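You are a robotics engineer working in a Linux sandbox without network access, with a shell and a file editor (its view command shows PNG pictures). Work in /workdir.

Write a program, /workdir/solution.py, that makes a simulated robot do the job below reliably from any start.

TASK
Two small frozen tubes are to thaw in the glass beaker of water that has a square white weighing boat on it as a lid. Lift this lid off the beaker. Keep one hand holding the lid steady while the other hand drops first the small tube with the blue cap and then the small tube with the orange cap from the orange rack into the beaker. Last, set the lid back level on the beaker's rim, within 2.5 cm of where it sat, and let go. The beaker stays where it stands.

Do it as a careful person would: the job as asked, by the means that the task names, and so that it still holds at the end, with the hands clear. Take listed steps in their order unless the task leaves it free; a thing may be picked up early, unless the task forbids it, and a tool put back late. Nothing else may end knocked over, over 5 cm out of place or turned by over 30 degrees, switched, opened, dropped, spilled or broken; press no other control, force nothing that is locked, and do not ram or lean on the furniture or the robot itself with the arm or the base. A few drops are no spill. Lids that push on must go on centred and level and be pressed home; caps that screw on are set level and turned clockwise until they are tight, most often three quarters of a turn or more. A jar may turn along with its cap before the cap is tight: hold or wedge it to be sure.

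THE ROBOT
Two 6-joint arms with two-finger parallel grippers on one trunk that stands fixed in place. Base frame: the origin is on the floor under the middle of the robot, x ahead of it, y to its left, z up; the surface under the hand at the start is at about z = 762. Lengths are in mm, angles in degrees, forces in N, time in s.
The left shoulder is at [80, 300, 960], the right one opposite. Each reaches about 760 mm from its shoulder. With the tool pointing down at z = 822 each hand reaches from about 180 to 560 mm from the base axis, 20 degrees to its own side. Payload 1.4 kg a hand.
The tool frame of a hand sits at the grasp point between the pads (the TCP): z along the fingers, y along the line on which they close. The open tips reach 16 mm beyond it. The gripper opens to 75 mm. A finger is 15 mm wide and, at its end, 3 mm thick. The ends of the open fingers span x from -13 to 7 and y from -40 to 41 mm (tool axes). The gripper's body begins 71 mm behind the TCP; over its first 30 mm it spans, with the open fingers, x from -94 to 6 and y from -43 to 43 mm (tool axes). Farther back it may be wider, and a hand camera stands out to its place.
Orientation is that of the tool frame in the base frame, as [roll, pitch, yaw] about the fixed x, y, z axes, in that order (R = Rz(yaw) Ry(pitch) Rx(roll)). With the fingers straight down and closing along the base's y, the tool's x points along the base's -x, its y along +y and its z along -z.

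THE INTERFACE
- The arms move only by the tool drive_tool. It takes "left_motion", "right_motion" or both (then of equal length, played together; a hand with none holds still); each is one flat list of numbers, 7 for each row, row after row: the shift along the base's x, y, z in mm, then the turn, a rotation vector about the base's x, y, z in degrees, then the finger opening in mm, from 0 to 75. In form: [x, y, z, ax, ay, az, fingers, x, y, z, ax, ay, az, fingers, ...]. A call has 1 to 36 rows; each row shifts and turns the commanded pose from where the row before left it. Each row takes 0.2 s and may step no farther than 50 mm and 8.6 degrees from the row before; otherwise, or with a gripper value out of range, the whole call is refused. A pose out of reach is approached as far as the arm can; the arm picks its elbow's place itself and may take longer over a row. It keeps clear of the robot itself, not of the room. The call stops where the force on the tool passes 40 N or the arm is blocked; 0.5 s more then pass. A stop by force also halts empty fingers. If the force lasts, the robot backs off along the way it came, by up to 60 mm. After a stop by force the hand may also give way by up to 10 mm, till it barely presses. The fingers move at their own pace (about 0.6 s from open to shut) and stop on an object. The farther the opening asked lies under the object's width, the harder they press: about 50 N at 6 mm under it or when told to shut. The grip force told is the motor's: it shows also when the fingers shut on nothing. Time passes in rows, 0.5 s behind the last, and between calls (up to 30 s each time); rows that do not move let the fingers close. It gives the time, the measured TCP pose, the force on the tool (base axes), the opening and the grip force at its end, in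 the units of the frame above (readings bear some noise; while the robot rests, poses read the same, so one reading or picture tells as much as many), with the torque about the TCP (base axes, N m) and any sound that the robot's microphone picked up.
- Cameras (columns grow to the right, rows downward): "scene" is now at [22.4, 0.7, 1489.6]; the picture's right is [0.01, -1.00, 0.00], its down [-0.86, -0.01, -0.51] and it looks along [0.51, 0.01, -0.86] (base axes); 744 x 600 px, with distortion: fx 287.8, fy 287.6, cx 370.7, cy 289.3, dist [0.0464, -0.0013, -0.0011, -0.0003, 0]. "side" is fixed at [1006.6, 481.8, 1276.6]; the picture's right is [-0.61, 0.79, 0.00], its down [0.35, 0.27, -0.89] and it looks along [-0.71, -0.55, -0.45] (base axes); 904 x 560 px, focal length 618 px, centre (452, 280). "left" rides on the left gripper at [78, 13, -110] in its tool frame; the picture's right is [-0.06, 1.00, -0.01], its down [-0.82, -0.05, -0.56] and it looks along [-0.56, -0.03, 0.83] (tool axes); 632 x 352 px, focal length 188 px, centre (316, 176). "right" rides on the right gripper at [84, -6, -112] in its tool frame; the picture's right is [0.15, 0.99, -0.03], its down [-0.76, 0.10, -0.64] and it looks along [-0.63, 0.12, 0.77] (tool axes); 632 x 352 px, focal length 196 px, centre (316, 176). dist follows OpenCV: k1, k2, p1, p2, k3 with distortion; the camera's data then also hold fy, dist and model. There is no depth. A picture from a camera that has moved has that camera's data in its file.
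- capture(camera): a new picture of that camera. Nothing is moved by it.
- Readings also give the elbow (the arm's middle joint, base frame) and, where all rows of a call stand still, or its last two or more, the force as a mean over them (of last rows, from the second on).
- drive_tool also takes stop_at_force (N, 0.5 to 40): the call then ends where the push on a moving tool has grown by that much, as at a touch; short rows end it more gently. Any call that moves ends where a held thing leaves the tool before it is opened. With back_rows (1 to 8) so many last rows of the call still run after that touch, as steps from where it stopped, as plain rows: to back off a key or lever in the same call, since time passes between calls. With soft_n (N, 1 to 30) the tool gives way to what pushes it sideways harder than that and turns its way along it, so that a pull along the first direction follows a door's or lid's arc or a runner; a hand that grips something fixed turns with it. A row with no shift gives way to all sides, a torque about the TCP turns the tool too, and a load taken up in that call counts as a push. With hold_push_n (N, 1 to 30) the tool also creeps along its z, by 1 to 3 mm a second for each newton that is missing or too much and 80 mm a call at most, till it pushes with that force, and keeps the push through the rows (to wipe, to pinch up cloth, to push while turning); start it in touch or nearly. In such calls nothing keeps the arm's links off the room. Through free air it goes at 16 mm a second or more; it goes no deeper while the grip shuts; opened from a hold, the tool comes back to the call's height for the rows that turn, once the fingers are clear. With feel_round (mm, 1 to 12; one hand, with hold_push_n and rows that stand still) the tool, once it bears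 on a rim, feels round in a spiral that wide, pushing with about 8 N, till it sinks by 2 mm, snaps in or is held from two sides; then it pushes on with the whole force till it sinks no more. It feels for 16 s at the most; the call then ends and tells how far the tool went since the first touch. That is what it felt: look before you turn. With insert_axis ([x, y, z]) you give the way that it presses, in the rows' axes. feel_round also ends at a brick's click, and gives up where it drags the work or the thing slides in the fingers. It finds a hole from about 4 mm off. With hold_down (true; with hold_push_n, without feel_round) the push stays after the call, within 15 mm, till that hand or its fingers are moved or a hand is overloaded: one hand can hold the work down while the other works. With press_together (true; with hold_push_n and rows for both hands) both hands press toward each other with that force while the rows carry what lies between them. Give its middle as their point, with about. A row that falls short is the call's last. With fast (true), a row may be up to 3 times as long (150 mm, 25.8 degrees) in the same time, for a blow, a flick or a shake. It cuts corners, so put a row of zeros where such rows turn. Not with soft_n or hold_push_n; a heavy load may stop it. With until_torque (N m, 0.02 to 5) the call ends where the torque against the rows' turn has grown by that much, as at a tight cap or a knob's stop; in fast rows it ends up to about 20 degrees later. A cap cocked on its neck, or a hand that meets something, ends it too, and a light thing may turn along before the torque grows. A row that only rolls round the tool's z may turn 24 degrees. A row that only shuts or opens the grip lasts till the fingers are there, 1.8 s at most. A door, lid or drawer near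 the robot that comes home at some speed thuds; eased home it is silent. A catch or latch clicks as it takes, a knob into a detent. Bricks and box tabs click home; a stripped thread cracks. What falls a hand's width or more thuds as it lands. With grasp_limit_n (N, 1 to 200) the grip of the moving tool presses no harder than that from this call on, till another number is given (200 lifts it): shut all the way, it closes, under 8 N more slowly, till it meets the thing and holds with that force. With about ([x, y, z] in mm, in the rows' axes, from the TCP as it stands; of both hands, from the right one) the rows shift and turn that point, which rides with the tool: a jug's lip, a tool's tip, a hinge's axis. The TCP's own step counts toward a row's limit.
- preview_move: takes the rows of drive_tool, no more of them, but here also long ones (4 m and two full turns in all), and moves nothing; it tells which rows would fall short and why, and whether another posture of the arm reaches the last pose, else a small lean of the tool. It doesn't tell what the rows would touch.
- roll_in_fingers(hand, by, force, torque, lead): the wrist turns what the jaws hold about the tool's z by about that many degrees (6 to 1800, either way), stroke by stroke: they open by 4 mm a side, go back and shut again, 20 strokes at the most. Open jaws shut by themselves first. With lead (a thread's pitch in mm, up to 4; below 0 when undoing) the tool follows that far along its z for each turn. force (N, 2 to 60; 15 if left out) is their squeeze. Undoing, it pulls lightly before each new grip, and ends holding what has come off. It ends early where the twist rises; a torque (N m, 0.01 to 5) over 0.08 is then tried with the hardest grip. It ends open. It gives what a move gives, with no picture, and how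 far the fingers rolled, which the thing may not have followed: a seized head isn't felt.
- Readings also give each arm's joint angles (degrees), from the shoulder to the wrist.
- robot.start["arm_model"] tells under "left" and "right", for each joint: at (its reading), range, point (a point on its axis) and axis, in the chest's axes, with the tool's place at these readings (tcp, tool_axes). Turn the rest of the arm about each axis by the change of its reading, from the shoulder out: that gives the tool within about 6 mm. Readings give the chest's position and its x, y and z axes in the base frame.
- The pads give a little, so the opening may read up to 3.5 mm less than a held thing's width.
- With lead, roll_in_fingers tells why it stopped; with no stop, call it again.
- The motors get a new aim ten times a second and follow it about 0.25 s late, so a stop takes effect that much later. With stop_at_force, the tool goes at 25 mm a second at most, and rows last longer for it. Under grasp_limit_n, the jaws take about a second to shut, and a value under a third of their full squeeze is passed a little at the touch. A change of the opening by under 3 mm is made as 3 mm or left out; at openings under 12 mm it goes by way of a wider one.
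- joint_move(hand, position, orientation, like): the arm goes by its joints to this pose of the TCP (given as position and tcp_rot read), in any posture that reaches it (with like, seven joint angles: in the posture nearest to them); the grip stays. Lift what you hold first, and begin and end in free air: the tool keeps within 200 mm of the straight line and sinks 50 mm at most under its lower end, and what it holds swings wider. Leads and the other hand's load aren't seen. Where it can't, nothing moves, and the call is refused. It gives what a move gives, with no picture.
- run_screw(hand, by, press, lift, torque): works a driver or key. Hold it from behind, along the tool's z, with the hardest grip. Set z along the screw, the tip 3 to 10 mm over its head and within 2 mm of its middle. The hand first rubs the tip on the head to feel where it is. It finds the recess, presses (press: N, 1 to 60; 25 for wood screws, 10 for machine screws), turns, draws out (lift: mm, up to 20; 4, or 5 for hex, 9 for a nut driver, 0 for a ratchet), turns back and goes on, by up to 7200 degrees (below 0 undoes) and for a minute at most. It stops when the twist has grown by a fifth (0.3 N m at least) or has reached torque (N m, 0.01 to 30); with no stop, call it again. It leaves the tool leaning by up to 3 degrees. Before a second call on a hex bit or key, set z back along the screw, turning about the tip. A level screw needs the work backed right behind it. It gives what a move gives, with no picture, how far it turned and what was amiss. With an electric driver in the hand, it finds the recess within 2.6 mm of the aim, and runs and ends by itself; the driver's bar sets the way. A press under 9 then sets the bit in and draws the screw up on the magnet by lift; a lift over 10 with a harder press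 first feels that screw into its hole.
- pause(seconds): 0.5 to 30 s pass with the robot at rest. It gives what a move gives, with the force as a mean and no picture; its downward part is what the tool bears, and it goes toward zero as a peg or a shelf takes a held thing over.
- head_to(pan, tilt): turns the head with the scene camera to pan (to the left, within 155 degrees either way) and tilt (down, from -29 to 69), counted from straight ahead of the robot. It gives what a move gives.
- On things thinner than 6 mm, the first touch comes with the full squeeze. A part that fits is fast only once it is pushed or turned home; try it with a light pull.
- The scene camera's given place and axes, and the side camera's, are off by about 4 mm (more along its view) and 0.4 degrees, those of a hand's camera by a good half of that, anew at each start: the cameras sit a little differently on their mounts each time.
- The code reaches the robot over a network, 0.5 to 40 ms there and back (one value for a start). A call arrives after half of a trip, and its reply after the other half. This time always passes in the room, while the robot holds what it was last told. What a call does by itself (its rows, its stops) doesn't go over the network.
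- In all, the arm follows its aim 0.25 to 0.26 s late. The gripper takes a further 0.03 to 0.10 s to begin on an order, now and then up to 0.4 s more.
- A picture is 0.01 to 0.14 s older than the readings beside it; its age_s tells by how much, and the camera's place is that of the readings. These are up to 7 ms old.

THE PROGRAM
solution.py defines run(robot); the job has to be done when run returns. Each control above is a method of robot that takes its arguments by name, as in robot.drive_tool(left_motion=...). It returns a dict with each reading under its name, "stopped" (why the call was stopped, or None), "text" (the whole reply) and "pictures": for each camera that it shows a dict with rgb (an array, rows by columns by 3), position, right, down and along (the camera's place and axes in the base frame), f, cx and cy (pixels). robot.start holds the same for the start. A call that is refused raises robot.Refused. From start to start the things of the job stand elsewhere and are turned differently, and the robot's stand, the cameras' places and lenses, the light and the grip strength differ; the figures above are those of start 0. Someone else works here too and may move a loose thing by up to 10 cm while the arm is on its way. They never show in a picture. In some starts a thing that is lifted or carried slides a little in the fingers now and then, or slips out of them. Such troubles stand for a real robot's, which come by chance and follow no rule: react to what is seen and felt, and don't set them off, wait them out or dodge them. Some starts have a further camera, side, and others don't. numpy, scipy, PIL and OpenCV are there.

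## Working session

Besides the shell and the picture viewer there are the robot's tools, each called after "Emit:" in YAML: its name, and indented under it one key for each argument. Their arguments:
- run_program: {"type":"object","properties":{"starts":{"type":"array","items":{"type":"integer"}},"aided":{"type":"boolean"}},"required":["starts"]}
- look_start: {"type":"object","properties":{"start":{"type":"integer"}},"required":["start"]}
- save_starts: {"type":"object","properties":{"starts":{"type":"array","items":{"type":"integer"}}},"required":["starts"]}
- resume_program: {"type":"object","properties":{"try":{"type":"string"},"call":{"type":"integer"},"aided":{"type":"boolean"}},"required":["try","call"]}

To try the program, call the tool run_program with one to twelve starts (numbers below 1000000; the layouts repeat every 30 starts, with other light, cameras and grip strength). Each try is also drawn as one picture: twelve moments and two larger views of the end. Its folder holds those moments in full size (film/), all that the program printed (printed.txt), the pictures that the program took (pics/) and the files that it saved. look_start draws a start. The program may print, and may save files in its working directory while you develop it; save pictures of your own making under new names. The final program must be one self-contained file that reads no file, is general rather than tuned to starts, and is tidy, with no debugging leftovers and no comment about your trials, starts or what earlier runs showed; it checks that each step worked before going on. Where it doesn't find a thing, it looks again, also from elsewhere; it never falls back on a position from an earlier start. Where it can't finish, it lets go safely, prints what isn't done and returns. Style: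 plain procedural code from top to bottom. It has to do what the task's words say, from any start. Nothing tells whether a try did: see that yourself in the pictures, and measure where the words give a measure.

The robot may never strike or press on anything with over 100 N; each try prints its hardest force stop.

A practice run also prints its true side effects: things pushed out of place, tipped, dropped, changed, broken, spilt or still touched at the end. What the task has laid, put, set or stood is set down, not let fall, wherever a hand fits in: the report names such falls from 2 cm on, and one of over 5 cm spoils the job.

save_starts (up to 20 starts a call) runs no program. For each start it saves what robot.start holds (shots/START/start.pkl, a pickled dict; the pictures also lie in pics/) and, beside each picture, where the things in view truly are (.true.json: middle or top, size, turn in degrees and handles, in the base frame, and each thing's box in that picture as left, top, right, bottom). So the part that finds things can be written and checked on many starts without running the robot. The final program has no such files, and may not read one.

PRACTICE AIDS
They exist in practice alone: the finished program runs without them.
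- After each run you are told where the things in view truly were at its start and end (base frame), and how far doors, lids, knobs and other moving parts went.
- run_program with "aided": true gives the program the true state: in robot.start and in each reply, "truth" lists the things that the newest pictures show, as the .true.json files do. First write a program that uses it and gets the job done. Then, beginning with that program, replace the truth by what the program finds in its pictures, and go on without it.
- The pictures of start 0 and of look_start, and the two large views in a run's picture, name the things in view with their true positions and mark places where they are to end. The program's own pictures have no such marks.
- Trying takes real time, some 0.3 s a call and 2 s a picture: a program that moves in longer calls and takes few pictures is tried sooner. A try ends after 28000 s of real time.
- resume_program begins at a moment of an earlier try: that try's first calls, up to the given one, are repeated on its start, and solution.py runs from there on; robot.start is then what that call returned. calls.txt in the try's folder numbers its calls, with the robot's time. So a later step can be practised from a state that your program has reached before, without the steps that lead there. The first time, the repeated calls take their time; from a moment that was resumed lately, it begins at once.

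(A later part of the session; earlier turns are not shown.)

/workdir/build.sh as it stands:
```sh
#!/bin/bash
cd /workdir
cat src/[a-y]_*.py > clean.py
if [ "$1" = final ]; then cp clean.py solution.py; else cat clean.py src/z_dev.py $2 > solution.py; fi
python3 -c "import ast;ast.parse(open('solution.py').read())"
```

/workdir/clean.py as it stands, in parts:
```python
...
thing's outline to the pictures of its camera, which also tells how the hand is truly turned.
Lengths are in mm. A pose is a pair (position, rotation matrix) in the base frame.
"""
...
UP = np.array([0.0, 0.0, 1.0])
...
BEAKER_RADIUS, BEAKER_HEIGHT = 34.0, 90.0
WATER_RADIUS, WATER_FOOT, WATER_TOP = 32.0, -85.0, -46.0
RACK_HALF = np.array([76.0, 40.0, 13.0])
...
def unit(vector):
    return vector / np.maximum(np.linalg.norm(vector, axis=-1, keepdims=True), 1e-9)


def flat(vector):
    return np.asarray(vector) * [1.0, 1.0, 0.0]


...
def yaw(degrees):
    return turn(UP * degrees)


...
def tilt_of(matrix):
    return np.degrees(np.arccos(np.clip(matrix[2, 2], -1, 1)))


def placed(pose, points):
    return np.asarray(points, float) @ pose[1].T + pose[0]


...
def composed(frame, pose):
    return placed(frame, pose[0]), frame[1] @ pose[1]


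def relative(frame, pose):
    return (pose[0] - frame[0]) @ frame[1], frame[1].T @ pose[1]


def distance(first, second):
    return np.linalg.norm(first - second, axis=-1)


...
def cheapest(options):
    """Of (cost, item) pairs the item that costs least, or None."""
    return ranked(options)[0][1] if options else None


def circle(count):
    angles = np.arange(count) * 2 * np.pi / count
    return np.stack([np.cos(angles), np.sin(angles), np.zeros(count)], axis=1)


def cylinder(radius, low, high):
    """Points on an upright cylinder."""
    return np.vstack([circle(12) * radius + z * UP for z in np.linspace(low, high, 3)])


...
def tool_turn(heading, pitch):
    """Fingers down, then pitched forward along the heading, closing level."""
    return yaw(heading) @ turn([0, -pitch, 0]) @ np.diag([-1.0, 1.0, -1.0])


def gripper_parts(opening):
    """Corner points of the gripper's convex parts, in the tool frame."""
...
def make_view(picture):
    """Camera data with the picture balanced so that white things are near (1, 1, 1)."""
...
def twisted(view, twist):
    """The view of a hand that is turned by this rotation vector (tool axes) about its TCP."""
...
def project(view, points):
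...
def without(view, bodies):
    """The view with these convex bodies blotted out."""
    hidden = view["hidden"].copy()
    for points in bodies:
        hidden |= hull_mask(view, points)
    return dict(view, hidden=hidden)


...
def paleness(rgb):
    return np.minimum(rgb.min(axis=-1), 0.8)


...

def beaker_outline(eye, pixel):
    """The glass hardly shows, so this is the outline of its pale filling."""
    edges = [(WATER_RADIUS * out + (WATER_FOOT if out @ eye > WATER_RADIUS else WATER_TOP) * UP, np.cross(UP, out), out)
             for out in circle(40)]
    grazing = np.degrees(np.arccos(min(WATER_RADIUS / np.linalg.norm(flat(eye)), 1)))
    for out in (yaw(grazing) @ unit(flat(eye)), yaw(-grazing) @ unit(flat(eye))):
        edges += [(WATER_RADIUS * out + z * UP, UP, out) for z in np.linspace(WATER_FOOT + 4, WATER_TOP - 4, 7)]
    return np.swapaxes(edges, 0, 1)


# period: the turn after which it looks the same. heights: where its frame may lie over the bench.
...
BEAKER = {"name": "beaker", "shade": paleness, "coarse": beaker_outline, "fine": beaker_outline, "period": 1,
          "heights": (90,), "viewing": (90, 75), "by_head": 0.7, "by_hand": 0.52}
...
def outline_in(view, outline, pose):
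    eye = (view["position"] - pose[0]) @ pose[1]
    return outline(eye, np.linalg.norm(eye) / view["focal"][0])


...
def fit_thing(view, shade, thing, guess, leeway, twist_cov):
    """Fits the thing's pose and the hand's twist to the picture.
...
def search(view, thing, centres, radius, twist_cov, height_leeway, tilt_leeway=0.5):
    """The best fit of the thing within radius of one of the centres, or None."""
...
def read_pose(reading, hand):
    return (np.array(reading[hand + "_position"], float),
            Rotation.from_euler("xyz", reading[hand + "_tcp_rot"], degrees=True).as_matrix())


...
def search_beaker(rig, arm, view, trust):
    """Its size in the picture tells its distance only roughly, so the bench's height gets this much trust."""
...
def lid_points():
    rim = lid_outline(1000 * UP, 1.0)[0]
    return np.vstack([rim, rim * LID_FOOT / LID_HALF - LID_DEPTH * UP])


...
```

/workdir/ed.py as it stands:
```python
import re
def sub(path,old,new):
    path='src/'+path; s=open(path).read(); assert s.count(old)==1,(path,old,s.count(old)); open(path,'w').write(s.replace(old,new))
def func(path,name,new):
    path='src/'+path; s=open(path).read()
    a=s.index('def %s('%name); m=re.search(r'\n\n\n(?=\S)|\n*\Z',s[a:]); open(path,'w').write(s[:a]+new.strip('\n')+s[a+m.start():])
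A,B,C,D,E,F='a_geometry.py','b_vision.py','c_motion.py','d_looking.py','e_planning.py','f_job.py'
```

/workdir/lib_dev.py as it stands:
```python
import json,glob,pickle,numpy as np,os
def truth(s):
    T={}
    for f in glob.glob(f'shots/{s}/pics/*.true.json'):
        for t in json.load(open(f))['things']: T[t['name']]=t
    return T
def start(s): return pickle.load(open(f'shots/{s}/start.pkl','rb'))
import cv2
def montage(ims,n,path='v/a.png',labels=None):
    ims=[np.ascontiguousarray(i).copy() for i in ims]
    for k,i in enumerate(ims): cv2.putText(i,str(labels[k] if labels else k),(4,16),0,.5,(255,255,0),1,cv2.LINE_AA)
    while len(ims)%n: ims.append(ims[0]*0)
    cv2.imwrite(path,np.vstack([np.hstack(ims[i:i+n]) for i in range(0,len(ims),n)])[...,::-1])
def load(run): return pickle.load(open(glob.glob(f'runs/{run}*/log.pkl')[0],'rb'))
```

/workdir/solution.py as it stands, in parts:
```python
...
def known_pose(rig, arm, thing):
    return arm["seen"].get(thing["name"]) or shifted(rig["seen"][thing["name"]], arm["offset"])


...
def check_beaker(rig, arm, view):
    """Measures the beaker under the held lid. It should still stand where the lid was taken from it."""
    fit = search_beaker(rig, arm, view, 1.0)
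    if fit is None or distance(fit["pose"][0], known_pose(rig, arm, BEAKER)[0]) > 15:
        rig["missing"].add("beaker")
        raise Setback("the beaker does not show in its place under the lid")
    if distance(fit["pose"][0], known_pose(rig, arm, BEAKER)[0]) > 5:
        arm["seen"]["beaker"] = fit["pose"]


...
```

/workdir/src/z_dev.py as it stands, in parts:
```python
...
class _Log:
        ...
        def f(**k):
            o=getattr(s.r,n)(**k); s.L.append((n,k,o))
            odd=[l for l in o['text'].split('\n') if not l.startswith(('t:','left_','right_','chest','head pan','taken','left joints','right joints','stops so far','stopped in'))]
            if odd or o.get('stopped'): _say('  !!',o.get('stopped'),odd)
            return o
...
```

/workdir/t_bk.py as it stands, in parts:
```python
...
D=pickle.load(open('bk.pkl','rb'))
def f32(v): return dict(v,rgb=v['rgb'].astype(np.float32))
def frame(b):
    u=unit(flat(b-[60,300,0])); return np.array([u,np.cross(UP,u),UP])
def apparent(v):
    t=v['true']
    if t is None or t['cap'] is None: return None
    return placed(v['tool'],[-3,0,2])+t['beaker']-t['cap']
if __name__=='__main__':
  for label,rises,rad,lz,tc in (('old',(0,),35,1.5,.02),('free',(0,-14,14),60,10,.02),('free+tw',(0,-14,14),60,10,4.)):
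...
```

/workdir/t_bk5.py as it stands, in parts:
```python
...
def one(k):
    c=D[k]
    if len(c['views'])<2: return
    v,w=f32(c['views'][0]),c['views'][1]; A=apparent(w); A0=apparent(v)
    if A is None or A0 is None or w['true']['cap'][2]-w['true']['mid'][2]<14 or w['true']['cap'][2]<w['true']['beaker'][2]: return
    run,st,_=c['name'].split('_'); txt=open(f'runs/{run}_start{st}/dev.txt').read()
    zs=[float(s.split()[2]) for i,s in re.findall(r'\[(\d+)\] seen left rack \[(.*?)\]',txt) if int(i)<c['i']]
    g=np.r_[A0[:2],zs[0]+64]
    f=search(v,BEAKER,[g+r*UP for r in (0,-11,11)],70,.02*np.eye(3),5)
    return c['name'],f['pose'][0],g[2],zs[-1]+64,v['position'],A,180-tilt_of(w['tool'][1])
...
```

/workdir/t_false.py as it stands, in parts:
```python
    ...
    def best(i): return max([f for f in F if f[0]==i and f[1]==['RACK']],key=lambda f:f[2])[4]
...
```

Emit:
run_program:
  starts: [288,23,318,321,160,316]
  aided: true

```text
start 288: the program ran to its end; ended at 137 s after 73 calls; force stops 0; side effects: none; picture: runs/025_start288/film.png
truly, at the start (base frame, mm): weighing boat middle [639.0, -177.0, 864.0], turned 57.0 degrees; frozen buffer tube middle [591.0, 158.0, 788.0], turned 174.0 degrees; salt beaker middle [639.0, -177.0, 809.0], turned 57.0 degrees; master mix tube middle [630.0, 130.0, 788.0], turned -162.0 degrees; library tube cap middle [413.0, 305.0, 813.0], turned -16.0 degrees; dna tube cap middle [374.0, 333.0, 813.0], turned -60.0 degrees; cell suspension tube cap middle [453.0, 278.0, 813.0], turned -22.0 degrees; fresh tube cap middle [441.0, 345.0, 813.0], turned -52.0 degrees; bead tube cap middle [402.0, 372.0, 813.0], turned -46.0 degrees; library tube middle [413.0, 305.0, 788.0], turned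 -16.0 degrees; dna tube middle [374.0, 333.0, 788.0], turned -60.0 degrees; digest tube cap middle [480.0, 317.0, 813.0], turned -58.0 degrees; sample rack middle [437.0, 318.0, 777.0], turned -35.0 degrees; cell suspension tube middle [453.0, 278.0, 788.0], turned -22.0 degrees; fresh tube middle [441.0, 345.0, 788.0], turned -52.0 degrees; bead tube middle [402.0, 372.0, 788.0], turned -46.0 degrees
truly, at the end (base frame, mm): weighing boat middle [639.0, -176.0, 864.0], turned 57.0 degrees; frozen buffer tube middle [651.0, -168.0, 774.0], turned -100.0 degrees; salt beaker middle [644.0, -179.0, 809.0], turned 58.0 degrees; master mix tube middle [638.0, -188.0, 779.0], turned -150.0 degrees; dna tube cap middle [374.0, 333.0, 813.0], turned -60.0 degrees; bead tube cap middle [402.0, 372.0, 813.0], turned -46.0 degrees; library tube cap middle [413.0, 305.0, 813.0], turned -16.0 degrees; dna tube middle [374.0, 333.0, 788.0], turned -60.0 degrees; used tip pot middle [322.0, 478.0, 815.0], turned -38.0 degrees; fresh tube cap middle [441.0, 345.0, 813.0], turned -52.0 degrees; bead tube middle [402.0, 372.0, 788.0], turned -46.0 degrees; library tube middle [413.0, 305.0, 788.0], turned -16.0 degrees; cell suspension tube cap middle [453.0, 278.0, 813.0], turned -22.0 degrees; fresh tube middle [441.0, 345.0, 788.0], turned -52.0 degrees; digest tube cap middle [480.0, 317.0, 813.0], turned -58.0 degrees; sample rack middle [437.0, 318.0, 777.0], turned -35.0 degrees
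truly, parts that move: small tip box lid turns from 0 (shut) to 115 (open) degrees: -0 at the start, -0 to -0 on the way, -0 at the end
Done: both tubes are in the beaker, and the lid is back on it.

start 23: the program ran to its end; ended at 128 s after 69 calls; force stops 0; side effects: none; picture: runs/025_start23/film.png
truly, at the start (base frame, mm): weighing boat middle [546.0, -229.0, 865.0], turned 126.0 degrees; frozen buffer tube middle [487.0, 168.0, 789.0], turned -45.0 degrees; salt beaker middle [546.0, -229.0, 810.0], turned 126.0 degrees; master mix tube middle [524.0, 137.0, 789.0], turned -114.0 degrees; cell suspension tube cap middle [390.0, 320.0, 813.0], turned -36.0 degrees; digest tube cap middle [426.0, 352.0, 813.0], turned -72.0 degrees; library tube cap middle [358.0, 356.0, 813.0], turned -30.0 degrees; cell suspension tube middle [390.0, 320.0, 789.0], turned -36.0 degrees; fresh tube cap middle [394.0, 388.0, 813.0], turned -66.0 degrees; digest tube middle [426.0, 352.0, 789.0], turned -72.0 degrees; library tube middle [358.0, 356.0, 789.0], turned -30.0 degrees; sample rack middle [384.0, 363.0, 778.0], turned -49.0 degrees; primer tube cap middle [482.0, 236.0, 813.0], turned -51.0 degrees; fresh tube middle [394.0, 388.0, 789.0], turned -66.0 degrees; dna tube cap middle [326.0, 392.0, 813.0], turned -74.0 degrees; water blank tube cap middle [451.0, 199.0, 813.0], turned -65.0 degrees
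truly, at the end (base frame, mm): weighing boat middle [549.0, -228.0, 865.0], turned 127.0 degrees; frozen buffer tube middle [545.0, -238.0, 775.0], turned -142.0 degrees; salt beaker middle [546.0, -229.0, 810.0], turned 126.0 degrees; master mix tube middle [554.0, -234.0, 782.0], turned -169.0 degrees; dna tube cap middle [326.0, 392.0, 813.0], turned -74.0 degrees; library tube cap middle [358.0, 356.0, 813.0], turned -30.0 degrees; bead tube cap middle [362.0, 424.0, 813.0], turned -60.0 degrees; cell suspension tube cap middle [390.0, 320.0, 813.0], turned -36.0 degrees; fresh tube cap middle [394.0, 388.0, 813.0], turned -66.0 degrees; dna tube middle [326.0, 392.0, 789.0], turned -74.0 degrees; library tube middle [358.0, 356.0, 789.0], turned -30.0 degrees; digest tube cap middle [426.0, 352.0, 813.0], turned -72.0 degrees; bead tube middle [362.0, 424.0, 789.0], turned -60.0 degrees; cell suspension tube middle [390.0, 320.0, 789.0], turned -36.0 degrees; fresh tube middle [394.0, 388.0, 789.0], turned -66.0 degrees; sample rack middle [384.0, 363.0, 778.0], turned -49.0 degrees
truly, parts that move: small tip box lid turns from 0 (shut) to 115 (open) degrees: -0 at the start, -0 to -0 on the way, -0 at the end
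Done: both tubes are in the beaker, and the lid is back on it.

start 318: the program ran to its end; ended at 137 s after 74 calls; force stops 0; side effects: none; picture: runs/025_start318/film.png
truly, at the start (base frame, mm): weighing boat middle [639.0, -177.0, 864.0], turned 57.0 degrees; frozen buffer tube middle [591.0, 158.0, 788.0], turned 174.0 degrees; salt beaker middle [639.0, -177.0, 809.0], turned 57.0 degrees; master mix tube middle [630.0, 130.0, 788.0], turned -162.0 degrees; library tube cap middle [413.0, 305.0, 813.0], turned -16.0 degrees; dna tube cap middle [374.0, 333.0, 813.0], turned -60.0 degrees; cell suspension tube cap middle [453.0, 278.0, 813.0], turned -22.0 degrees; fresh tube cap middle [441.0, 345.0, 813.0], turned -52.0 degrees; bead tube cap middle [402.0, 372.0, 813.0], turned -46.0 degrees; library tube middle [413.0, 305.0, 788.0], turned -16.0 degrees; dna tube middle [374.0, 333.0, 788.0], turned -60.0 degrees; digest tube cap middle [480.0, 317.0, 813.0], turned -58.0 degrees; sample rack middle [437.0, 318.0, 777.0], turned -35.0 degrees; cell suspension tube middle [453.0, 278.0, 788.0], turned -22.0 degrees; fresh tube middle [441.0, 345.0, 788.0], turned -52.0 degrees; bead tube middle [402.0, 372.0, 788.0], turned -46.0 degrees
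truly, at the end (base frame, mm): weighing boat middle [642.0, -174.0, 864.0], turned 58.0 degrees; frozen buffer tube middle [638.0, -187.0, 774.0], turned 57.0 degrees; salt beaker middle [640.0, -176.0, 809.0], turned 57.0 degrees; master mix tube middle [644.0, -170.0, 774.0], turned -115.0 degrees; dna tube cap middle [374.0, 333.0, 813.0], turned -60.0 degrees; bead tube cap middle [402.0, 372.0, 813.0], turned -46.0 degrees; library tube cap middle [413.0, 305.0, 813.0], turned -16.0 degrees; dna tube middle [374.0, 333.0, 788.0], turned -60.0 degrees; used tip pot middle [322.0, 478.0, 815.0], turned -38.0 degrees; fresh tube cap middle [441.0, 345.0, 813.0], turned -52.0 degrees; bead tube middle [402.0, 372.0, 788.0], turned -46.0 degrees; library tube middle [413.0, 305.0, 788.0], turned -16.0 degrees; cell suspension tube cap middle [453.0, 278.0, 813.0], turned -22.0 degrees; fresh tube middle [441.0, 345.0, 788.0], turned -52.0 degrees; digest tube cap middle [480.0, 317.0, 813.0], turned -58.0 degrees; sample rack middle [437.0, 318.0, 777.0], turned -35.0 degrees
truly, parts that move: small tip box lid turns from 0 (shut) to 115 (open) degrees: -0 at the start, -0 to -0 on the way, -0 at the end
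Done: both tubes are in the beaker, and the lid is back on it.

start 321: the program ran to its end; ended at 142 s after 77 calls; force stops 0; side effects: none; picture: runs/025_start321/film.png
truly, at the start (base frame, mm): weighing boat middle [634.0, -172.0, 862.0], turned 101.0 degrees; frozen buffer tube middle [574.0, 221.0, 786.0], turned -166.0 degrees; salt beaker middle [634.0, -172.0, 807.0], turned 101.0 degrees; master mix tube middle [612.0, 191.0, 786.0], turned 86.0 degrees; cell suspension tube cap middle [465.0, 343.0, 810.0], turned -31.0 degrees; library tube cap middle [431.0, 377.0, 810.0], turned -25.0 degrees; cell suspension tube middle [465.0, 343.0, 786.0], turned -31.0 degrees; library tube middle [431.0, 377.0, 786.0], turned -25.0 degrees; dna tube cap middle [396.0, 410.0, 810.0], turned -69.0 degrees; digest tube cap middle [499.0, 378.0, 810.0], turned -67.0 degrees; fresh tube cap middle [464.0, 411.0, 810.0], turned -61.0 degrees; dna tube middle [396.0, 410.0, 786.0], turned -69.0 degrees; sample rack middle [456.0, 385.0, 775.0], turned -44.0 degrees; digest tube middle [499.0, 378.0, 786.0], turned -67.0 degrees; water blank tube cap middle [536.0, 250.0, 810.0], turned -62.0 degrees; fresh tube middle [464.0, 411.0, 786.0], turned -61.0 degrees
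truly, at the end (base frame, mm): weighing boat middle [634.0, -170.0, 862.0], turned 103.0 degrees; frozen buffer tube middle [645.0, -167.0, 771.0], turned -129.0 degrees; salt beaker middle [634.0, -172.0, 807.0], turned 101.0 degrees; master mix tube middle [629.0, -176.0, 775.0], turned -144.0 degrees; dna tube cap middle [396.0, 410.0, 810.0], turned -69.0 degrees; used tip pot middle [277.0, 478.0, 812.0], turned -47.0 degrees; library tube cap middle [431.0, 377.0, 810.0], turned -25.0 degrees; dna tube middle [396.0, 410.0, 786.0], turned -69.0 degrees; bead tube cap middle [430.0, 444.0, 810.0], turned -55.0 degrees; cell suspension tube cap middle [465.0, 343.0, 810.0], turned -31.0 degrees; library tube middle [431.0, 377.0, 786.0], turned -25.0 degrees; fresh tube cap middle [464.0, 411.0, 810.0], turned -61.0 degrees; bead tube middle [430.0, 444.0, 786.0], turned -55.0 degrees; cell suspension tube middle [465.0, 343.0, 786.0], turned -31.0 degrees; digest tube cap middle [499.0, 378.0, 810.0], turned -67.0 degrees; sample rack middle [456.0, 385.0, 775.0], turned -44.0 degrees
truly, parts that move: small tip box lid turns from 0 (shut) to 115 (open) degrees: -0 at the start, -0 to -0 on the way, -0 at the end; mini spinner power switch turns from 0 (shut) to 22 (open) degrees: 22 at the start, 22 to 22 on the way, 22 at the end; top tube drawer slides from 0 (shut) to 440 (open) mm: 0 at the start, 0 to 0 on the way, 0 at the end; medium tip box lid turns from 0 (shut) to 115 (open) degrees: 105.1 at the start, 105.1 to 105.1 on the way, 105.1 at the end; block heater heat dial turns from 0 (shut) to 240 (open) degrees: 0 at the start, 0 to 0 on the way, 0 at the end; block heater power switch turns from 0 (shut) to 22 (open) degrees: -0 at the start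, -0 to -0 on the way, -0 at the end
Done: both tubes are in the beaker, and the lid is back on it.

start 160: the program ran to its end; ended at 128 s after 70 calls; force stops 0; side effects: none; picture: runs/025_start160/film.png
truly, at the start (base frame, mm): weighing boat middle [484.0, -199.0, 867.0], turned -73.0 degrees; frozen buffer tube middle [536.0, 205.0, 790.0], turned -16.0 degrees; salt beaker middle [484.0, -199.0, 812.0], turned -73.0 degrees; master mix tube middle [544.0, 157.0, 790.0], turned -132.0 degrees; water blank tube cap middle [528.0, 252.0, 815.0], turned -105.0 degrees; cell suspension tube cap middle [524.0, 384.0, 815.0], turned -70.0 degrees; water blank tube middle [528.0, 252.0, 790.0], turned -105.0 degrees; cell suspension tube middle [524.0, 384.0, 790.0], turned -70.0 degrees; frozen buffer tube cap middle [536.0, 205.0, 815.0], turned -16.0 degrees; library tube cap middle [518.0, 431.0, 815.0], turned -64.0 degrees; primer tube cap middle [575.0, 260.0, 815.0], turned -91.0 degrees; library tube middle [518.0, 431.0, 790.0], turned -64.0 degrees; primer tube middle [575.0, 260.0, 790.0], turned -91.0 degrees; digest tube cap middle [572.0, 390.0, 815.0], turned -106.0 degrees; master mix tube cap middle [544.0, 157.0, 815.0], turned -132.0 degrees; light balance tube cap middle [584.0, 213.0, 815.0], turned -97.0 degrees
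truly, at the end (base frame, mm): weighing boat middle [484.0, -197.0, 867.0], turned -72.0 degrees; frozen buffer tube middle [491.0, -193.0, 776.0], turned 63.0 degrees; salt beaker middle [484.0, -199.0, 812.0], turned -73.0 degrees; master mix tube middle [479.0, -206.0, 781.0], turned -162.0 degrees; cell suspension tube cap middle [524.0, 384.0, 815.0], turned -70.0 degrees; library tube cap middle [518.0, 431.0, 815.0], turned -64.0 degrees; water blank tube cap middle [526.0, 251.0, 815.0], turned -106.0 degrees; dna tube cap middle [511.0, 479.0, 815.0], turned -108.0 degrees; cell suspension tube middle [524.0, 384.0, 790.0], turned -70.0 degrees; library tube middle [518.0, 431.0, 790.0], turned -64.0 degrees; master mix tube cap middle [476.0, -183.0, 789.0], turned -162.0 degrees; frozen buffer tube cap middle [469.0, -183.0, 777.0], turned 63.0 degrees; water blank tube middle [526.0, 251.0, 790.0], turned -106.0 degrees; dna tube middle [511.0, 479.0, 790.0], turned -108.0 degrees; digest tube cap middle [572.0, 390.0, 815.0], turned -106.0 degrees; fresh tube cap middle [565.0, 437.0, 815.0], turned -100.0 degrees
truly, parts that move: small tip box lid turns from 0 (shut) to 115 (open) degrees: -0 at the start, -0 to -0 on the way, -0 at the end
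Done: both tubes are in the beaker, and the lid is back on it.

start 316: the program ran to its end; ended at 136 s after 75 calls; force stops 0; side effects: none; picture: runs/025_start316/film.png
truly, at the start (base frame, mm): weighing boat middle [475.0, -22.0, 859.0], turned 61.0 degrees; frozen buffer tube middle [637.0, 53.0, 783.0], turned -166.0 degrees; salt beaker middle [475.0, -22.0, 804.0], turned 61.0 degrees; master mix tube middle [593.0, 34.0, 783.0], turned -73.0 degrees; small tip box lid middle [432.0, -317.0, 818.0], turned to -0.0 degrees (shut 0.0, open 115.0); small pipette tip middle [406.0, -311.0, 785.0], turned -44.0 degrees; small pipette tip middle [440.0, -309.0, 785.0], turned -44.0 degrees; small pipette tip middle [408.0, -345.0, 785.0], turned -44.0 degrees; small pipette tip middle [438.0, -275.0, 785.0], turned -44.0 degrees; small tip box middle [432.0, -318.0, 780.0], turned -132.0 degrees; small pipette tip middle [442.0, -343.0, 785.0], turned -44.0 degrees; small pipette tip middle [474.0, -307.0, 785.0], turned -44.0 degrees; medium pipette tip middle [349.0, -373.0, 786.0], turned -44.0 degrees; medium pipette tip middle [382.0, -408.0, 786.0], turned -44.0 degrees; medium pipette tip middle [348.0, -407.0, 786.0], turned -44.0 degrees; medium pipette tip middle [314.0, -406.0, 786.0], turned -44.0 degrees
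truly, at the end (base frame, mm): weighing boat middle [475.0, -22.0, 859.0], turned 61.0 degrees; frozen buffer tube middle [475.0, -22.0, 769.0], turned -97.0 degrees; salt beaker middle [475.0, -22.0, 804.0], turned 61.0 degrees; master mix tube middle [477.0, -10.0, 774.0], turned -38.0 degrees; medium tip box lid middle [387.0, -467.0, 841.0], turned to 105.1 degrees (shut 0.0, open 115.0); medium pipette tip middle [314.0, -406.0, 786.0], turned -44.0 degrees; medium pipette tip middle [349.0, -373.0, 786.0], turned -44.0 degrees; medium pipette tip middle [348.0, -407.0, 786.0], turned -44.0 degrees; medium pipette tip middle [313.0, -440.0, 786.0], turned -44.0 degrees; large pipette tip middle [252.0, -470.0, 797.0], turned -44.0 degrees; small tip box lid middle [432.0, -317.0, 818.0], turned to -0.0 degrees (shut 0.0, open 115.0); medium pipette tip middle [347.0, -441.0, 786.0], turned -44.0 degrees; medium pipette tip middle [382.0, -408.0, 786.0], turned -44.0 degrees; medium tip box middle [339.0, -415.0, 781.0], turned -137.0 degrees; small pipette tip middle [408.0, -345.0, 785.0], turned -44.0 degrees; small pipette tip middle [406.0, -311.0, 785.0], turned -44.0 degrees
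truly, parts that move: small tip box lid turns from 0 (shut) to 115 (open) degrees: -0 at the start, -0 to -0 on the way, -0 at the end; medium tip box lid turns from 0 (shut) to 115 (open) degrees: 105.1 at the start, 105.1 to 105.1 on the way, 105.1 at the end
Done: both tubes are in the beaker, and the lid is back on it.
```

```bash
cd /workdir && rm -rf src_v5 && cp -r src src_v5 && python3 t_rel.py 025 | sed 's/ r-\?[0-9]* l-\?[0-9]* z-\?[0-9]*//g'; python3 t_near.py 025_start288 025_start318 025_start321 025_start23 | sed 's/ at \[[^]]*\]//; s/force \[[^]]*\]//; s/  */ /g; s/\.//g'; grep -h checked runs/025*/dev.txt
```

```text
160 [33] 72/70 shift[4. 6. 0.] p55 [53] 80/75 shift[3. 8. 0.] p56 moved []
23 [32] 72/71 shift[ 6. -9.  0.] p61 [52] 63/61 shift[ 2. -6.  0.] p58 moved []
288 [35] 77/85 shift[6. 0. 4.] p78 [56] 85/76 shift[10. -4.  1.] p77 moved [(36, 37, array([ 3., -1.])), (37, 38, array([1., 0.]))]
316 [37] 87/89 shift[-2. -2.  0.] p54 [58] 89/79 shift[-6. -0.  0.] p49 moved []
318 [35] 81/90 shift[-2.  1.  4.] p72 [56] 80/74 shift[-4.  4.  5.] p70 moved [(17, 18, array([1., 1.]))]
321 [39] 79/78 shift[-0. -4.  2.] p68 [60] 65/67 shift[-6. -1.  0.] p68 moved []
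025_start288 camera [ 84 7 -109]
 34 cap [-28 -1 61] foot [-7 -0 22] hand gap 49 read-true [-1 -9 20] [ 639 -177]
 36 cap [ 1 6 51] foot [30 6 17] hand gap 42 read-true [-3 -8 19] [ 639 -177]
 37 cap [ 3 6 32] foot [33 7 -1] hand gap 24 read-true [ -4 -10 18] [ 642 -178]
 38 cap [-3 5 13] foot [ 25 5 -21] hand gap 9 read-true [-3 -9 20] [ 643 -178]
 55 cap [-34 -2 59] foot [-12 -1 21] hand gap 46 read-true [-0 -8 20] [ 643 -178]
 57 cap [ 2 -5 45] foot [29 -4 12] hand gap 36 read-true [-3 -8 21] [ 643 -178]
 58 cap [-0 -4 11] foot [ 27 -3 -24] hand gap 7 read-true [-3 -9 20] [ 643 -179]
025_start318 camera [ 82 3 -110]
 34 cap [-34 3 61] foot [-11 4 23] hand gap 48 read-true [-2 -9 14] [ 640 -176]
 36 cap [-11 6 54] foot [15 5 18] hand gap 45 read-true [-2 -8 14] [ 640 -176]
 37 cap [-13 6 20] foot [ 13 6 -16] hand gap 14 read-true [-1 -8 14] [ 640 -176]
 55 cap [-39 3 61] foot [-19 2 21] hand gap 47 read-true [ 0 -9 15] [ 640 -176]
 57 cap [-17 -2 49] foot [ 7 -2 11] hand gap 41 read-true [-1 -9 16] [ 640 -176]
 58 cap [-16 -1 20] foot [ 8 -2 -18] hand gap 14 read-true [-0 -9 16] [ 640 -176]
025_start321 camera [ 82 4 -114]
 38 cap [-36 -0 62] foot [-17 2 22] hand gap 49 read-true [-3 -1 10] [ 634 -172]
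 40 cap [-9 0 46] foot [14 1 8] hand gap 41 read-true [-3 -1 10] [ 634 -172]
 41 cap [-9 0 16] foot [ 13 2 -21] hand gap 12 read-true [-3 -1 10] [ 634 -172]
 59 cap [-38 0 64] foot [-17 1 24] hand gap 51 read-true [-1 -3 7] [ 634 -172]
 61 cap [-16 -8 51] foot [ 8 -7 13] hand gap 41 read-true [-2 -3 7] [ 634 -172]
 62 cap [-16 -8 19] foot [ 8 -7 -19] hand gap 12 read-true [-2 -3 6] [ 634 -172]
025_start23 camera [ 89 11 -114]
 31 cap [-46 -1 67] foot [-29 1 27] hand gap 53 read-true [ -8 12 -12] [ 546 -229]
 33 cap [-9 3 59] foot [13 3 21] hand gap 50 read-true [ -6 12 -15] [ 546 -229]
 34 cap [-9 3 26] foot [ 13 3 -12] hand gap 21 read-true [ -6 12 -15] [ 546 -229]
 51 cap [-43 0 65] foot [-27 -0 23] hand gap 51 read-true [ -9 11 -13] [ 546 -229]
 53 cap [-11 -5 60] foot [ 9 -6 20] hand gap 50 read-true [ -7 12 -15] [ 546 -229]
 54 cap [-13 -6 28] foot [ 7 -5 -12] hand gap 22 read-true [ -8 13 -16] [ 546 -229]
[62] checked (array([1.7, 0.5, 0. ]), 83)
[61] checked (array([0.9, 0.4, 0. ]), 80)
[65] checked (array([7.3, -1.4, -0. ]), 81)
[67] checked (array([0.4, -1.5, 0. ]), 75)
[65] checked (array([3. , -0.9, -0. ]), 90)
[69] checked (array([2.5, -0.5, 0. ]), 63)
```

```bash
cd /workdir && python3 mkbk.py | head -1 && python3 - <<'E'
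from t_bk import *
ims=[];lab=[]
for c in [c for c in D if c['name'].startswith(('025_288','025_318'))][:3]:
    v=f32(c['views'][1]); run,st,_=c['name'].split('_'); A=apparent(v)
    F=[f for f in pickle.load(open(f'runs/{run}_start{st}/fits.pkl','rb')) if f[1]==['BEAKER'] and c['i']<f[0]<c['i']+6]; f=max(F,key=lambda f:f[2])
    m=np.array([310,100]); K=-2.1; W,H=420,430
    im=cv2.warpAffine(np.clip(v['rgb']*250,0,255).astype(np.uint8),np.array([[K,0,W/2-K*m[0]],[0,K,H/2-K*m[1]]]),(W,H),flags=cv2.INTER_CUBIC)
    for P,col in ((f[4][0],(0,255,0)),(A,(255,0,0))):
        pose=(P,np.eye(3)); uv=project(v,np.vstack([placed(pose,outline_in(v,beaker_outline,pose)[0]),P+circle(24)*34,placed(v['tool'],[[-3,0,2]])]))
        for u in (uv-m)*K+[W/2,H/2]: cv2.circle(im,(int(u[0]*8),int(u[1]*8)),8,col,-1,cv2.LINE_AA,3)
    ims.append(im); lab.append(c['name']); print(frame(A)@(f[4][0]-A))
montage(ims,3,labels=lab)
E
```

```text
162 100 154 61
[17.1  1.5 -7.8]
[17.6 -0.2 -7.7]
[5.6 1.9 0.7]
```

View /workdir/v/a.png

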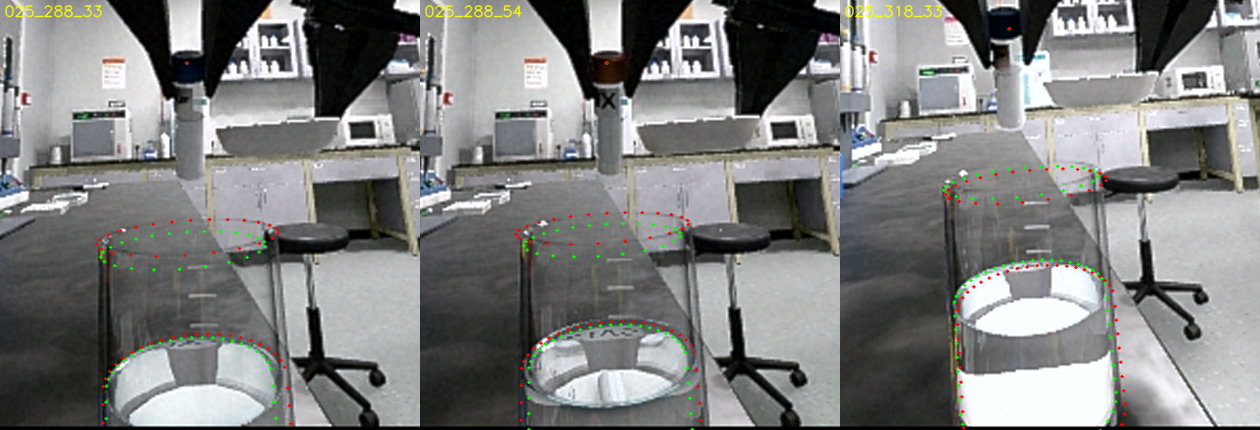

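```bash
cd /workdir && cat > t_bk6.py <<'E'
from t_bk import *
from multiprocessing import Pool
V=[]
for c in D:
    for j,v in enumerate(c['views'][:2]):
        A=apparent(v)
        if A is None or v['true']['cap'][2]-v['true']['mid'][2]<15 or v['true']['cap'][2]<v['true']['beaker'][2]: continue
        kind='far' if j==0 else 'new' if c['name'][:3]>='025' else 'steep' if 180-tilt_of(v['tool'][1])<58 else 'level'
        V.append((kind,c['name'],dict(v,rgb=None),paleness(v['rgb'].astype(np.float32)),A))
del D
def model(rt,zt,rs,rf,zf,zs):
    def outline(eye,pixel):
        edges=[((rf*out+zf*UP) if out@eye>32 else (rt*out+zt*UP),np.cross(UP,out),out) for out in circle(40)]
        g=np.degrees(np.arccos(min(32/np.linalg.norm(flat(eye)),1)))
        for out in (yaw(g)@unit(flat(eye)),yaw(-g)@unit(flat(eye))):
            edges+=[(rs*out+z*UP,UP,out) for z in np.linspace(-81,zs,7)]
        return np.swapaxes(edges,0,1)
    return dict(BEAKER,coarse=outline,fine=outline)
def ev(p):
    th=model(*p); E=[]; rng=np.random.default_rng(1)
    for kind,n,v,sh,A in V:
        f=fit_thing(v,sh,th,(A+rng.normal(size=3)*3,np.eye(3)),(10,10,6,.5,.5,1),.02*np.eye(3))
        E.append(np.r_[frame(A)@(f['pose'][0]-A),100*f['score']] if f else [15,0,10,0])
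    E=np.array(E); K=np.array([v[0] for v in V])
    cost=np.mean([np.sqrt(np.mean(E[K==k,0]**2+.5*E[K==k,2]**2)) for k in set(K)])-.05*E[:,3].mean()
    return cost,' | '.join(f"{k} {E[K==k].mean(0)[[0,2,3]]} sd{E[K==k].std(0)[[0,2]]} max{np.abs(E[K==k,0]).max():.0f}" for k in sorted(set(K)))
if __name__=='__main__':
    p=np.array([32,-46,32,32,-85,-50.]); best=ev(p); print(p,round(best[0],2),best[1])
    with Pool(2) as pool:
        for scale in (1.5,1,.6):
            for k in range(6):
                d=np.eye(6)[k]*scale*(1,1.5,1,1,1.5,6)[k]; C=[p-d,p+d]; R=pool.map(ev,C); j=int(R[1][0]<R[0][0])
                if R[j][0]<best[0]: p,best=C[j],R[j]
            print(p,round(best[0],2),best[1],flush=True)
E
time python3 t_bk6.py
```

```text
[ 32. -46.  32.  32. -85. -50.] 2.32 far [ 2.  -1.  74.2] sd[4.8 3.9] max15 | level [ 1.  -1.3 70.2] sd[4.7 3.4] max15 | new [ 1.  -2.4 71.2] sd[5.2 5.4] max12 | steep [ 2.3 -1.8 69.8] sd[4.1 3.9] max11
[ 30.5 -48.2  32.   32.  -85.  -59. ] 1.62 far [-1.5  3.2 75.6] sd[3.5 3.1] max18 | level [-0.9  1.1 66.4] sd[3.9 3.6] max17 | new [-0.   1.  73.5] sd[3.7 6. ] max8 | steep [-0.6  1.9 64.8] sd[4.2 4.2] max11
[ 30.5 -48.2  33.   32.  -86.5 -59. ] 1.54 far [ 1.6  1.3 77.2] sd[3.7 3.1] max22 | level [ 2.   0.6 68. ] sd[3.5 3.7] max11 | new [ 2.4 -0.2 75.1] sd[3.  5.9] max7 | steep [ 2.1  0.9 63.7] sd[4.  4.2] max10
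[ 30.5 -48.2  32.4  31.4 -86.5 -59. ] 1.15 far [-0.4  2.7 76.8] sd[3.7 3.2] max19 | level [ 0.4  0.9 66.8] sd[3.2 3.6] max10 | new [ 0.8  0.6 74.1] sd[3.  5.9] max5 | steep [ 0.3  1.5 63.9] sd[3.7 4.1] max10
real	1m16.628s
user	2m24.440s
sys	0m0.302s
```

```bash
cd /workdir && cat > t_bk7.py <<'E'
from t_bk import *
import re
from multiprocessing import Pool
def model(rt,zt,rs,rf,zf,zs):
    def outline(eye,pixel):
        edges=[((rf*out+zf*UP) if out@eye>32 else (rt*out+zt*UP),np.cross(UP,out),out) for out in circle(40)]
        g=np.degrees(np.arccos(min(32/np.linalg.norm(flat(eye)),1)))
        for out in (yaw(g)@unit(flat(eye)),yaw(-g)@unit(flat(eye))):
            edges+=[(rs*out+z*UP,UP,out) for z in np.linspace(-82,zs,7)]
        return np.swapaxes(edges,0,1)
    return dict(BEAKER,coarse=outline,fine=outline,by_hand=.3)
def one(a):
    k,p=a; c=D[k]; th=model(*p)
    if len(c['views'])<2: return
    v,w=f32(c['views'][0]),f32(c['views'][1]); A=apparent(w); A0=apparent(v)
    if A is None or A0 is None or w['true']['cap'][2]-w['true']['mid'][2]<14 or w['true']['cap'][2]<w['true']['beaker'][2]: return
    R=tool_turn(0,35); load=relative((-R@[-3,0,2],R),(np.zeros(3),np.eye(3)))
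    v,w=(without(x,[placed(composed(x['tool'],load),cylinder(10,-48,6))]) for x in (v,w))
    run,st,_=c['name'].split('_'); txt=open(f'runs/{run}_start{st}/dev.txt').read()
    z=[float(s.split()[2]) for i,s in re.findall(r'\[(\d+)\] seen left rack \[(.*?)\]',txt) if int(i)<c['i']][-1]+64
    f=search(v,th,[np.r_[A0[:2],z+r] for r in (0,-11,11)],70,.02*np.eye(3),5); P=f['pose'][0]; ray=P-65*UP-v['position']; P=P+.6*(z-P[2])*ray/ray[2]
    sh=paleness(w['rgb']); fs=[fit_thing(w,sh,th,(P+n,np.eye(3)),(10,10,6,.5,.5,1),.02*np.eye(3)) for n in np.vstack([np.zeros(3),12*np.eye(3),-12*np.eye(3)])]
    g=cheapest([(.005*distance(x['pose'][0],P)-x['score'],x) for x in fs if x])
    return c['name'],np.r_[frame(A)@(P-A),frame(A)@(g['pose'][0]-A),100*f['score'],100*g['score']]
if __name__=='__main__':
  for p in ((32,-46,32,32,-85,-50),(30.5,-47.5,32,32,-86,-58),(30,-47,32,32,-86,-54)):
    with Pool(2) as pool: R=[r for r in pool.map(one,[(k,p) for k in range(len(D))]) if r]
    E=np.array([r[1] for r in R]); M=.4*E[:,0]+.6*E[:,3]
    print(p,len(E),'mean',E.mean(0),'sd',E.std(0)[:6],'\n   min',E.min(0),'max',E.max(0)[:6],'blend',np.array([M.mean(),M.std(),M.min(),M.max()]),'288',[r[1][[0,3]] for r in R if '025_288' in r[0]])
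E
time python3 t_bk7.py
```

```text
(32, -46, 32, 32, -85, -50) 89 mean [ 2.8 -1.6 -1.3  2.8 -1.2 -2.  79.6 75.1] sd [4.8 4.9 5.7 5.2 2.1 5.6] 
   min [ -8.9 -13.1 -13.4  -7.3  -5.4 -28.9  62.6  56.7] max [18.8  9.7 13.8 21.5  3.8  7. ] blend [ 2.8  4.3 -6.  16.4] 288 [array([12.4, 16.7]), array([ 7. , 12.1])]
(30.5, -47.5, 32, 32, -86, -58) 89 mean [ 3.3 -1.5  0.1  1.3 -1.   0.3 81.9 73.6] sd [4.9 5.  5.8 4.6 2.1 5.5] 
   min [ -8.5 -13.7 -11.6  -9.9  -6.4 -19.5  61.1  55.7] max [20.8  9.6 13.7 15.3  3.  11.3] blend [ 2.1  4.1 -8.  17.5] 288 [array([14. ,  8.7]), array([ 8.3, 10.5])]
(30, -47, 32, 32, -86, -54) 89 mean [ 3.4 -1.6  0.1  1.5 -1.   0.3 82.8 73.4] sd [4.8 5.1 5.7 4.8 1.9 4.9] 
   min [ -8.2 -13.8 -10.9 -17.   -6.3 -17.8  67.6  53.5] max [20.7  9.7 13.7 15.5  2.6 10.9] blend [  2.2   4.2 -13.5  17.6] 288 [array([13.2,  6.3]), array([8.1, 8.3])]
real	0m56.644s
user	1m46.904s
sys	0m0.481s
```

```bash
cd /workdir && cp clean.py clean_old.py && python3 - <<'E'
from ed import *
sub(A,'WATER_RADIUS, WATER_FOOT, WATER_TOP = 32.0, -85.0, -46.0','WATER_RADIUS, SURFACE_RADIUS, WATER_FOOT, WATER_TOP = 32.0, 30.5, -86.0, -47.5')
func(B,'beaker_outline','''
def beaker_outline(eye, pixel):
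    """The glass hardly shows, so this is the outline of its pale filling, which looks wider through the wall."""
    edges = [(WATER_RADIUS * out + WATER_FOOT * UP if out @ eye > WATER_RADIUS
              else SURFACE_RADIUS * out + WATER_TOP * UP, np.cross(UP, out), out) for out in circle(40)]
    grazing = np.degrees(np.arccos(min(WATER_RADIUS / np.linalg.norm(flat(eye)), 1)))
    for out in (yaw(grazing) @ unit(flat(eye)), yaw(-grazing) @ unit(flat(eye))):
        edges += [(WATER_RADIUS * out + z * UP, UP, out) for z in np.linspace(WATER_FOOT + 4, WATER_TOP - 10, 7)]
    return np.swapaxes(edges, 0, 1)
''')
E
./build.sh final; awk 'length>120' solution.py; rm -rf src_v5; cp -r src src_v5; python3 - <<'E'
from lib_dev import *
import clean,clean_old,re
np.set_printoptions(precision=1,suppress=True,linewidth=200)
num=lambda s:np.array([float(x) for x in s.split()])
for M in (clean_old,clean):
    H=[];R=[]
    for d in sorted(glob.glob('runs/0[12]*')):
        if not os.path.exists(d+'/dev.txt') or int(d[5:8])<11: continue
        txt=open(d+'/dev.txt').read(); hs=re.findall(r'\[(\d+)\] survey beaker \[(.*?)\]',txt)[:1]; cs=re.findall(r'\[(\d+)\] checked',txt)[:1] if d[5:8] in('020','023','025') and '288' not in d else []
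        if not hs and not cs: continue
        L=pickle.load(open(d+'/log.pkl','rb'))
        for i,s in hs:
            f=M.search(M.make_view(L[int(i)][2]['pictures']['scene']),M.BEAKER,[num(s)],150,np.eye(3),.1)
            H.append((round(100*f['score']),round(M.distance(f['pose'][0],num(s)))) if f else None)
        for i in map(int,cs):
            b,tw=[(num(b),num(t)) for k,b,t in re.findall(r'\[(\d+)\] seen right lid \[(.*?)\].*?tw \[(.*?)\]',txt) if int(k)<i][-1]; b=b-20*M.UP; rd=L[i-1][2]
            v=M.make_view(L[i][2]['pictures']['right']); v['tool']=M.read_pose(rd,'right'); v=M.twisted(M.without(v,M.placed(v['tool'],M.gripper_parts(2))),tw)
            lid=max([f for f in pickle.load(open(d+'/fits.pkl','rb')) if f[0]==i and f[1]==['LID']],key=lambda f:f[2])[4]; v=M.without(v,[M.placed(lid,1.06*M.lid_points())])
            arm={'seen':{'beaker':(b,np.eye(3)),'rack':(b-64*M.UP,np.eye(3))}}; f=M.search_beaker(None,arm,v,1.)
            R.append(np.r_[(f['pose'][0]-b)[:2],100*f['score']] if f else [99,99,0])
    R=np.array(R); print('head',H,'\nright',len(R),R.mean(0),R.min(0),R.max(0))
E
```

```text
head [(89, 0), (85, 0), (74, 0), (89, 0), (89, 0), (89, 0), (85, 0), (91, 0), (85, 0), (81, 0), (91, 0), (85, 0)] 
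right 25 [ 1.3  0.2 80.8] [-0.9 -2.3 66.8] [ 3.5  1.9 91.3]
head [(93, 2), (92, 2), (80, 1), (93, 2), (93, 2), (89, 2), (85, 2), (90, 2), (79, 2), (81, 1), (92, 2), (87, 2)] 
right 25 [ 2.7  0.4 82.5] [-0.9 -2.1 73.3] [ 5.6  2.6 91.1]
```

```bash
cd /workdir && python3 - <<'E'
from ed import *
sub(D,'known_pose(rig, arm, BEAKER)[0]) > 5:','known_pose(rig, arm, BEAKER)[0]) > 8:')
E
./build.sh final; rm -rf src_v5; cp -r src src_v5; grep -n "pickle\|open(\|truth\|_say" solution.py; python3 - <<'E'
import ast,re
s=open('/workdir/solution.py').read(); t=ast.parse(s)
names=[n.name for n in t.body if isinstance(n,(ast.FunctionDef,ast.ClassDef))]+[x.id for n in t.body if isinstance(n,ast.Assign) for x in ast.walk(n.targets[0]) if isinstance(x,ast.Name)]
print('unused',[n for n in names if len(re.findall(r'\b'+n+r'\b',s))<2 and n!='run'])
for f in t.body:
    if isinstance(f,ast.FunctionDef):
        st={x.id for x in ast.walk(f) if isinstance(x,ast.Name) and isinstance(x.ctx,ast.Store)}|{a.arg for a in f.args.args}; ld={x.id for x in ast.walk(f) if isinstance(x,ast.Name) and isinstance(x.ctx,ast.Load)}
        if st-ld-{'_'}: print(f.name,st-ld-{'_'})
E
```

```text
unused []
box_outline {'pixel'}
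beaker_outline {'pixel'}
```

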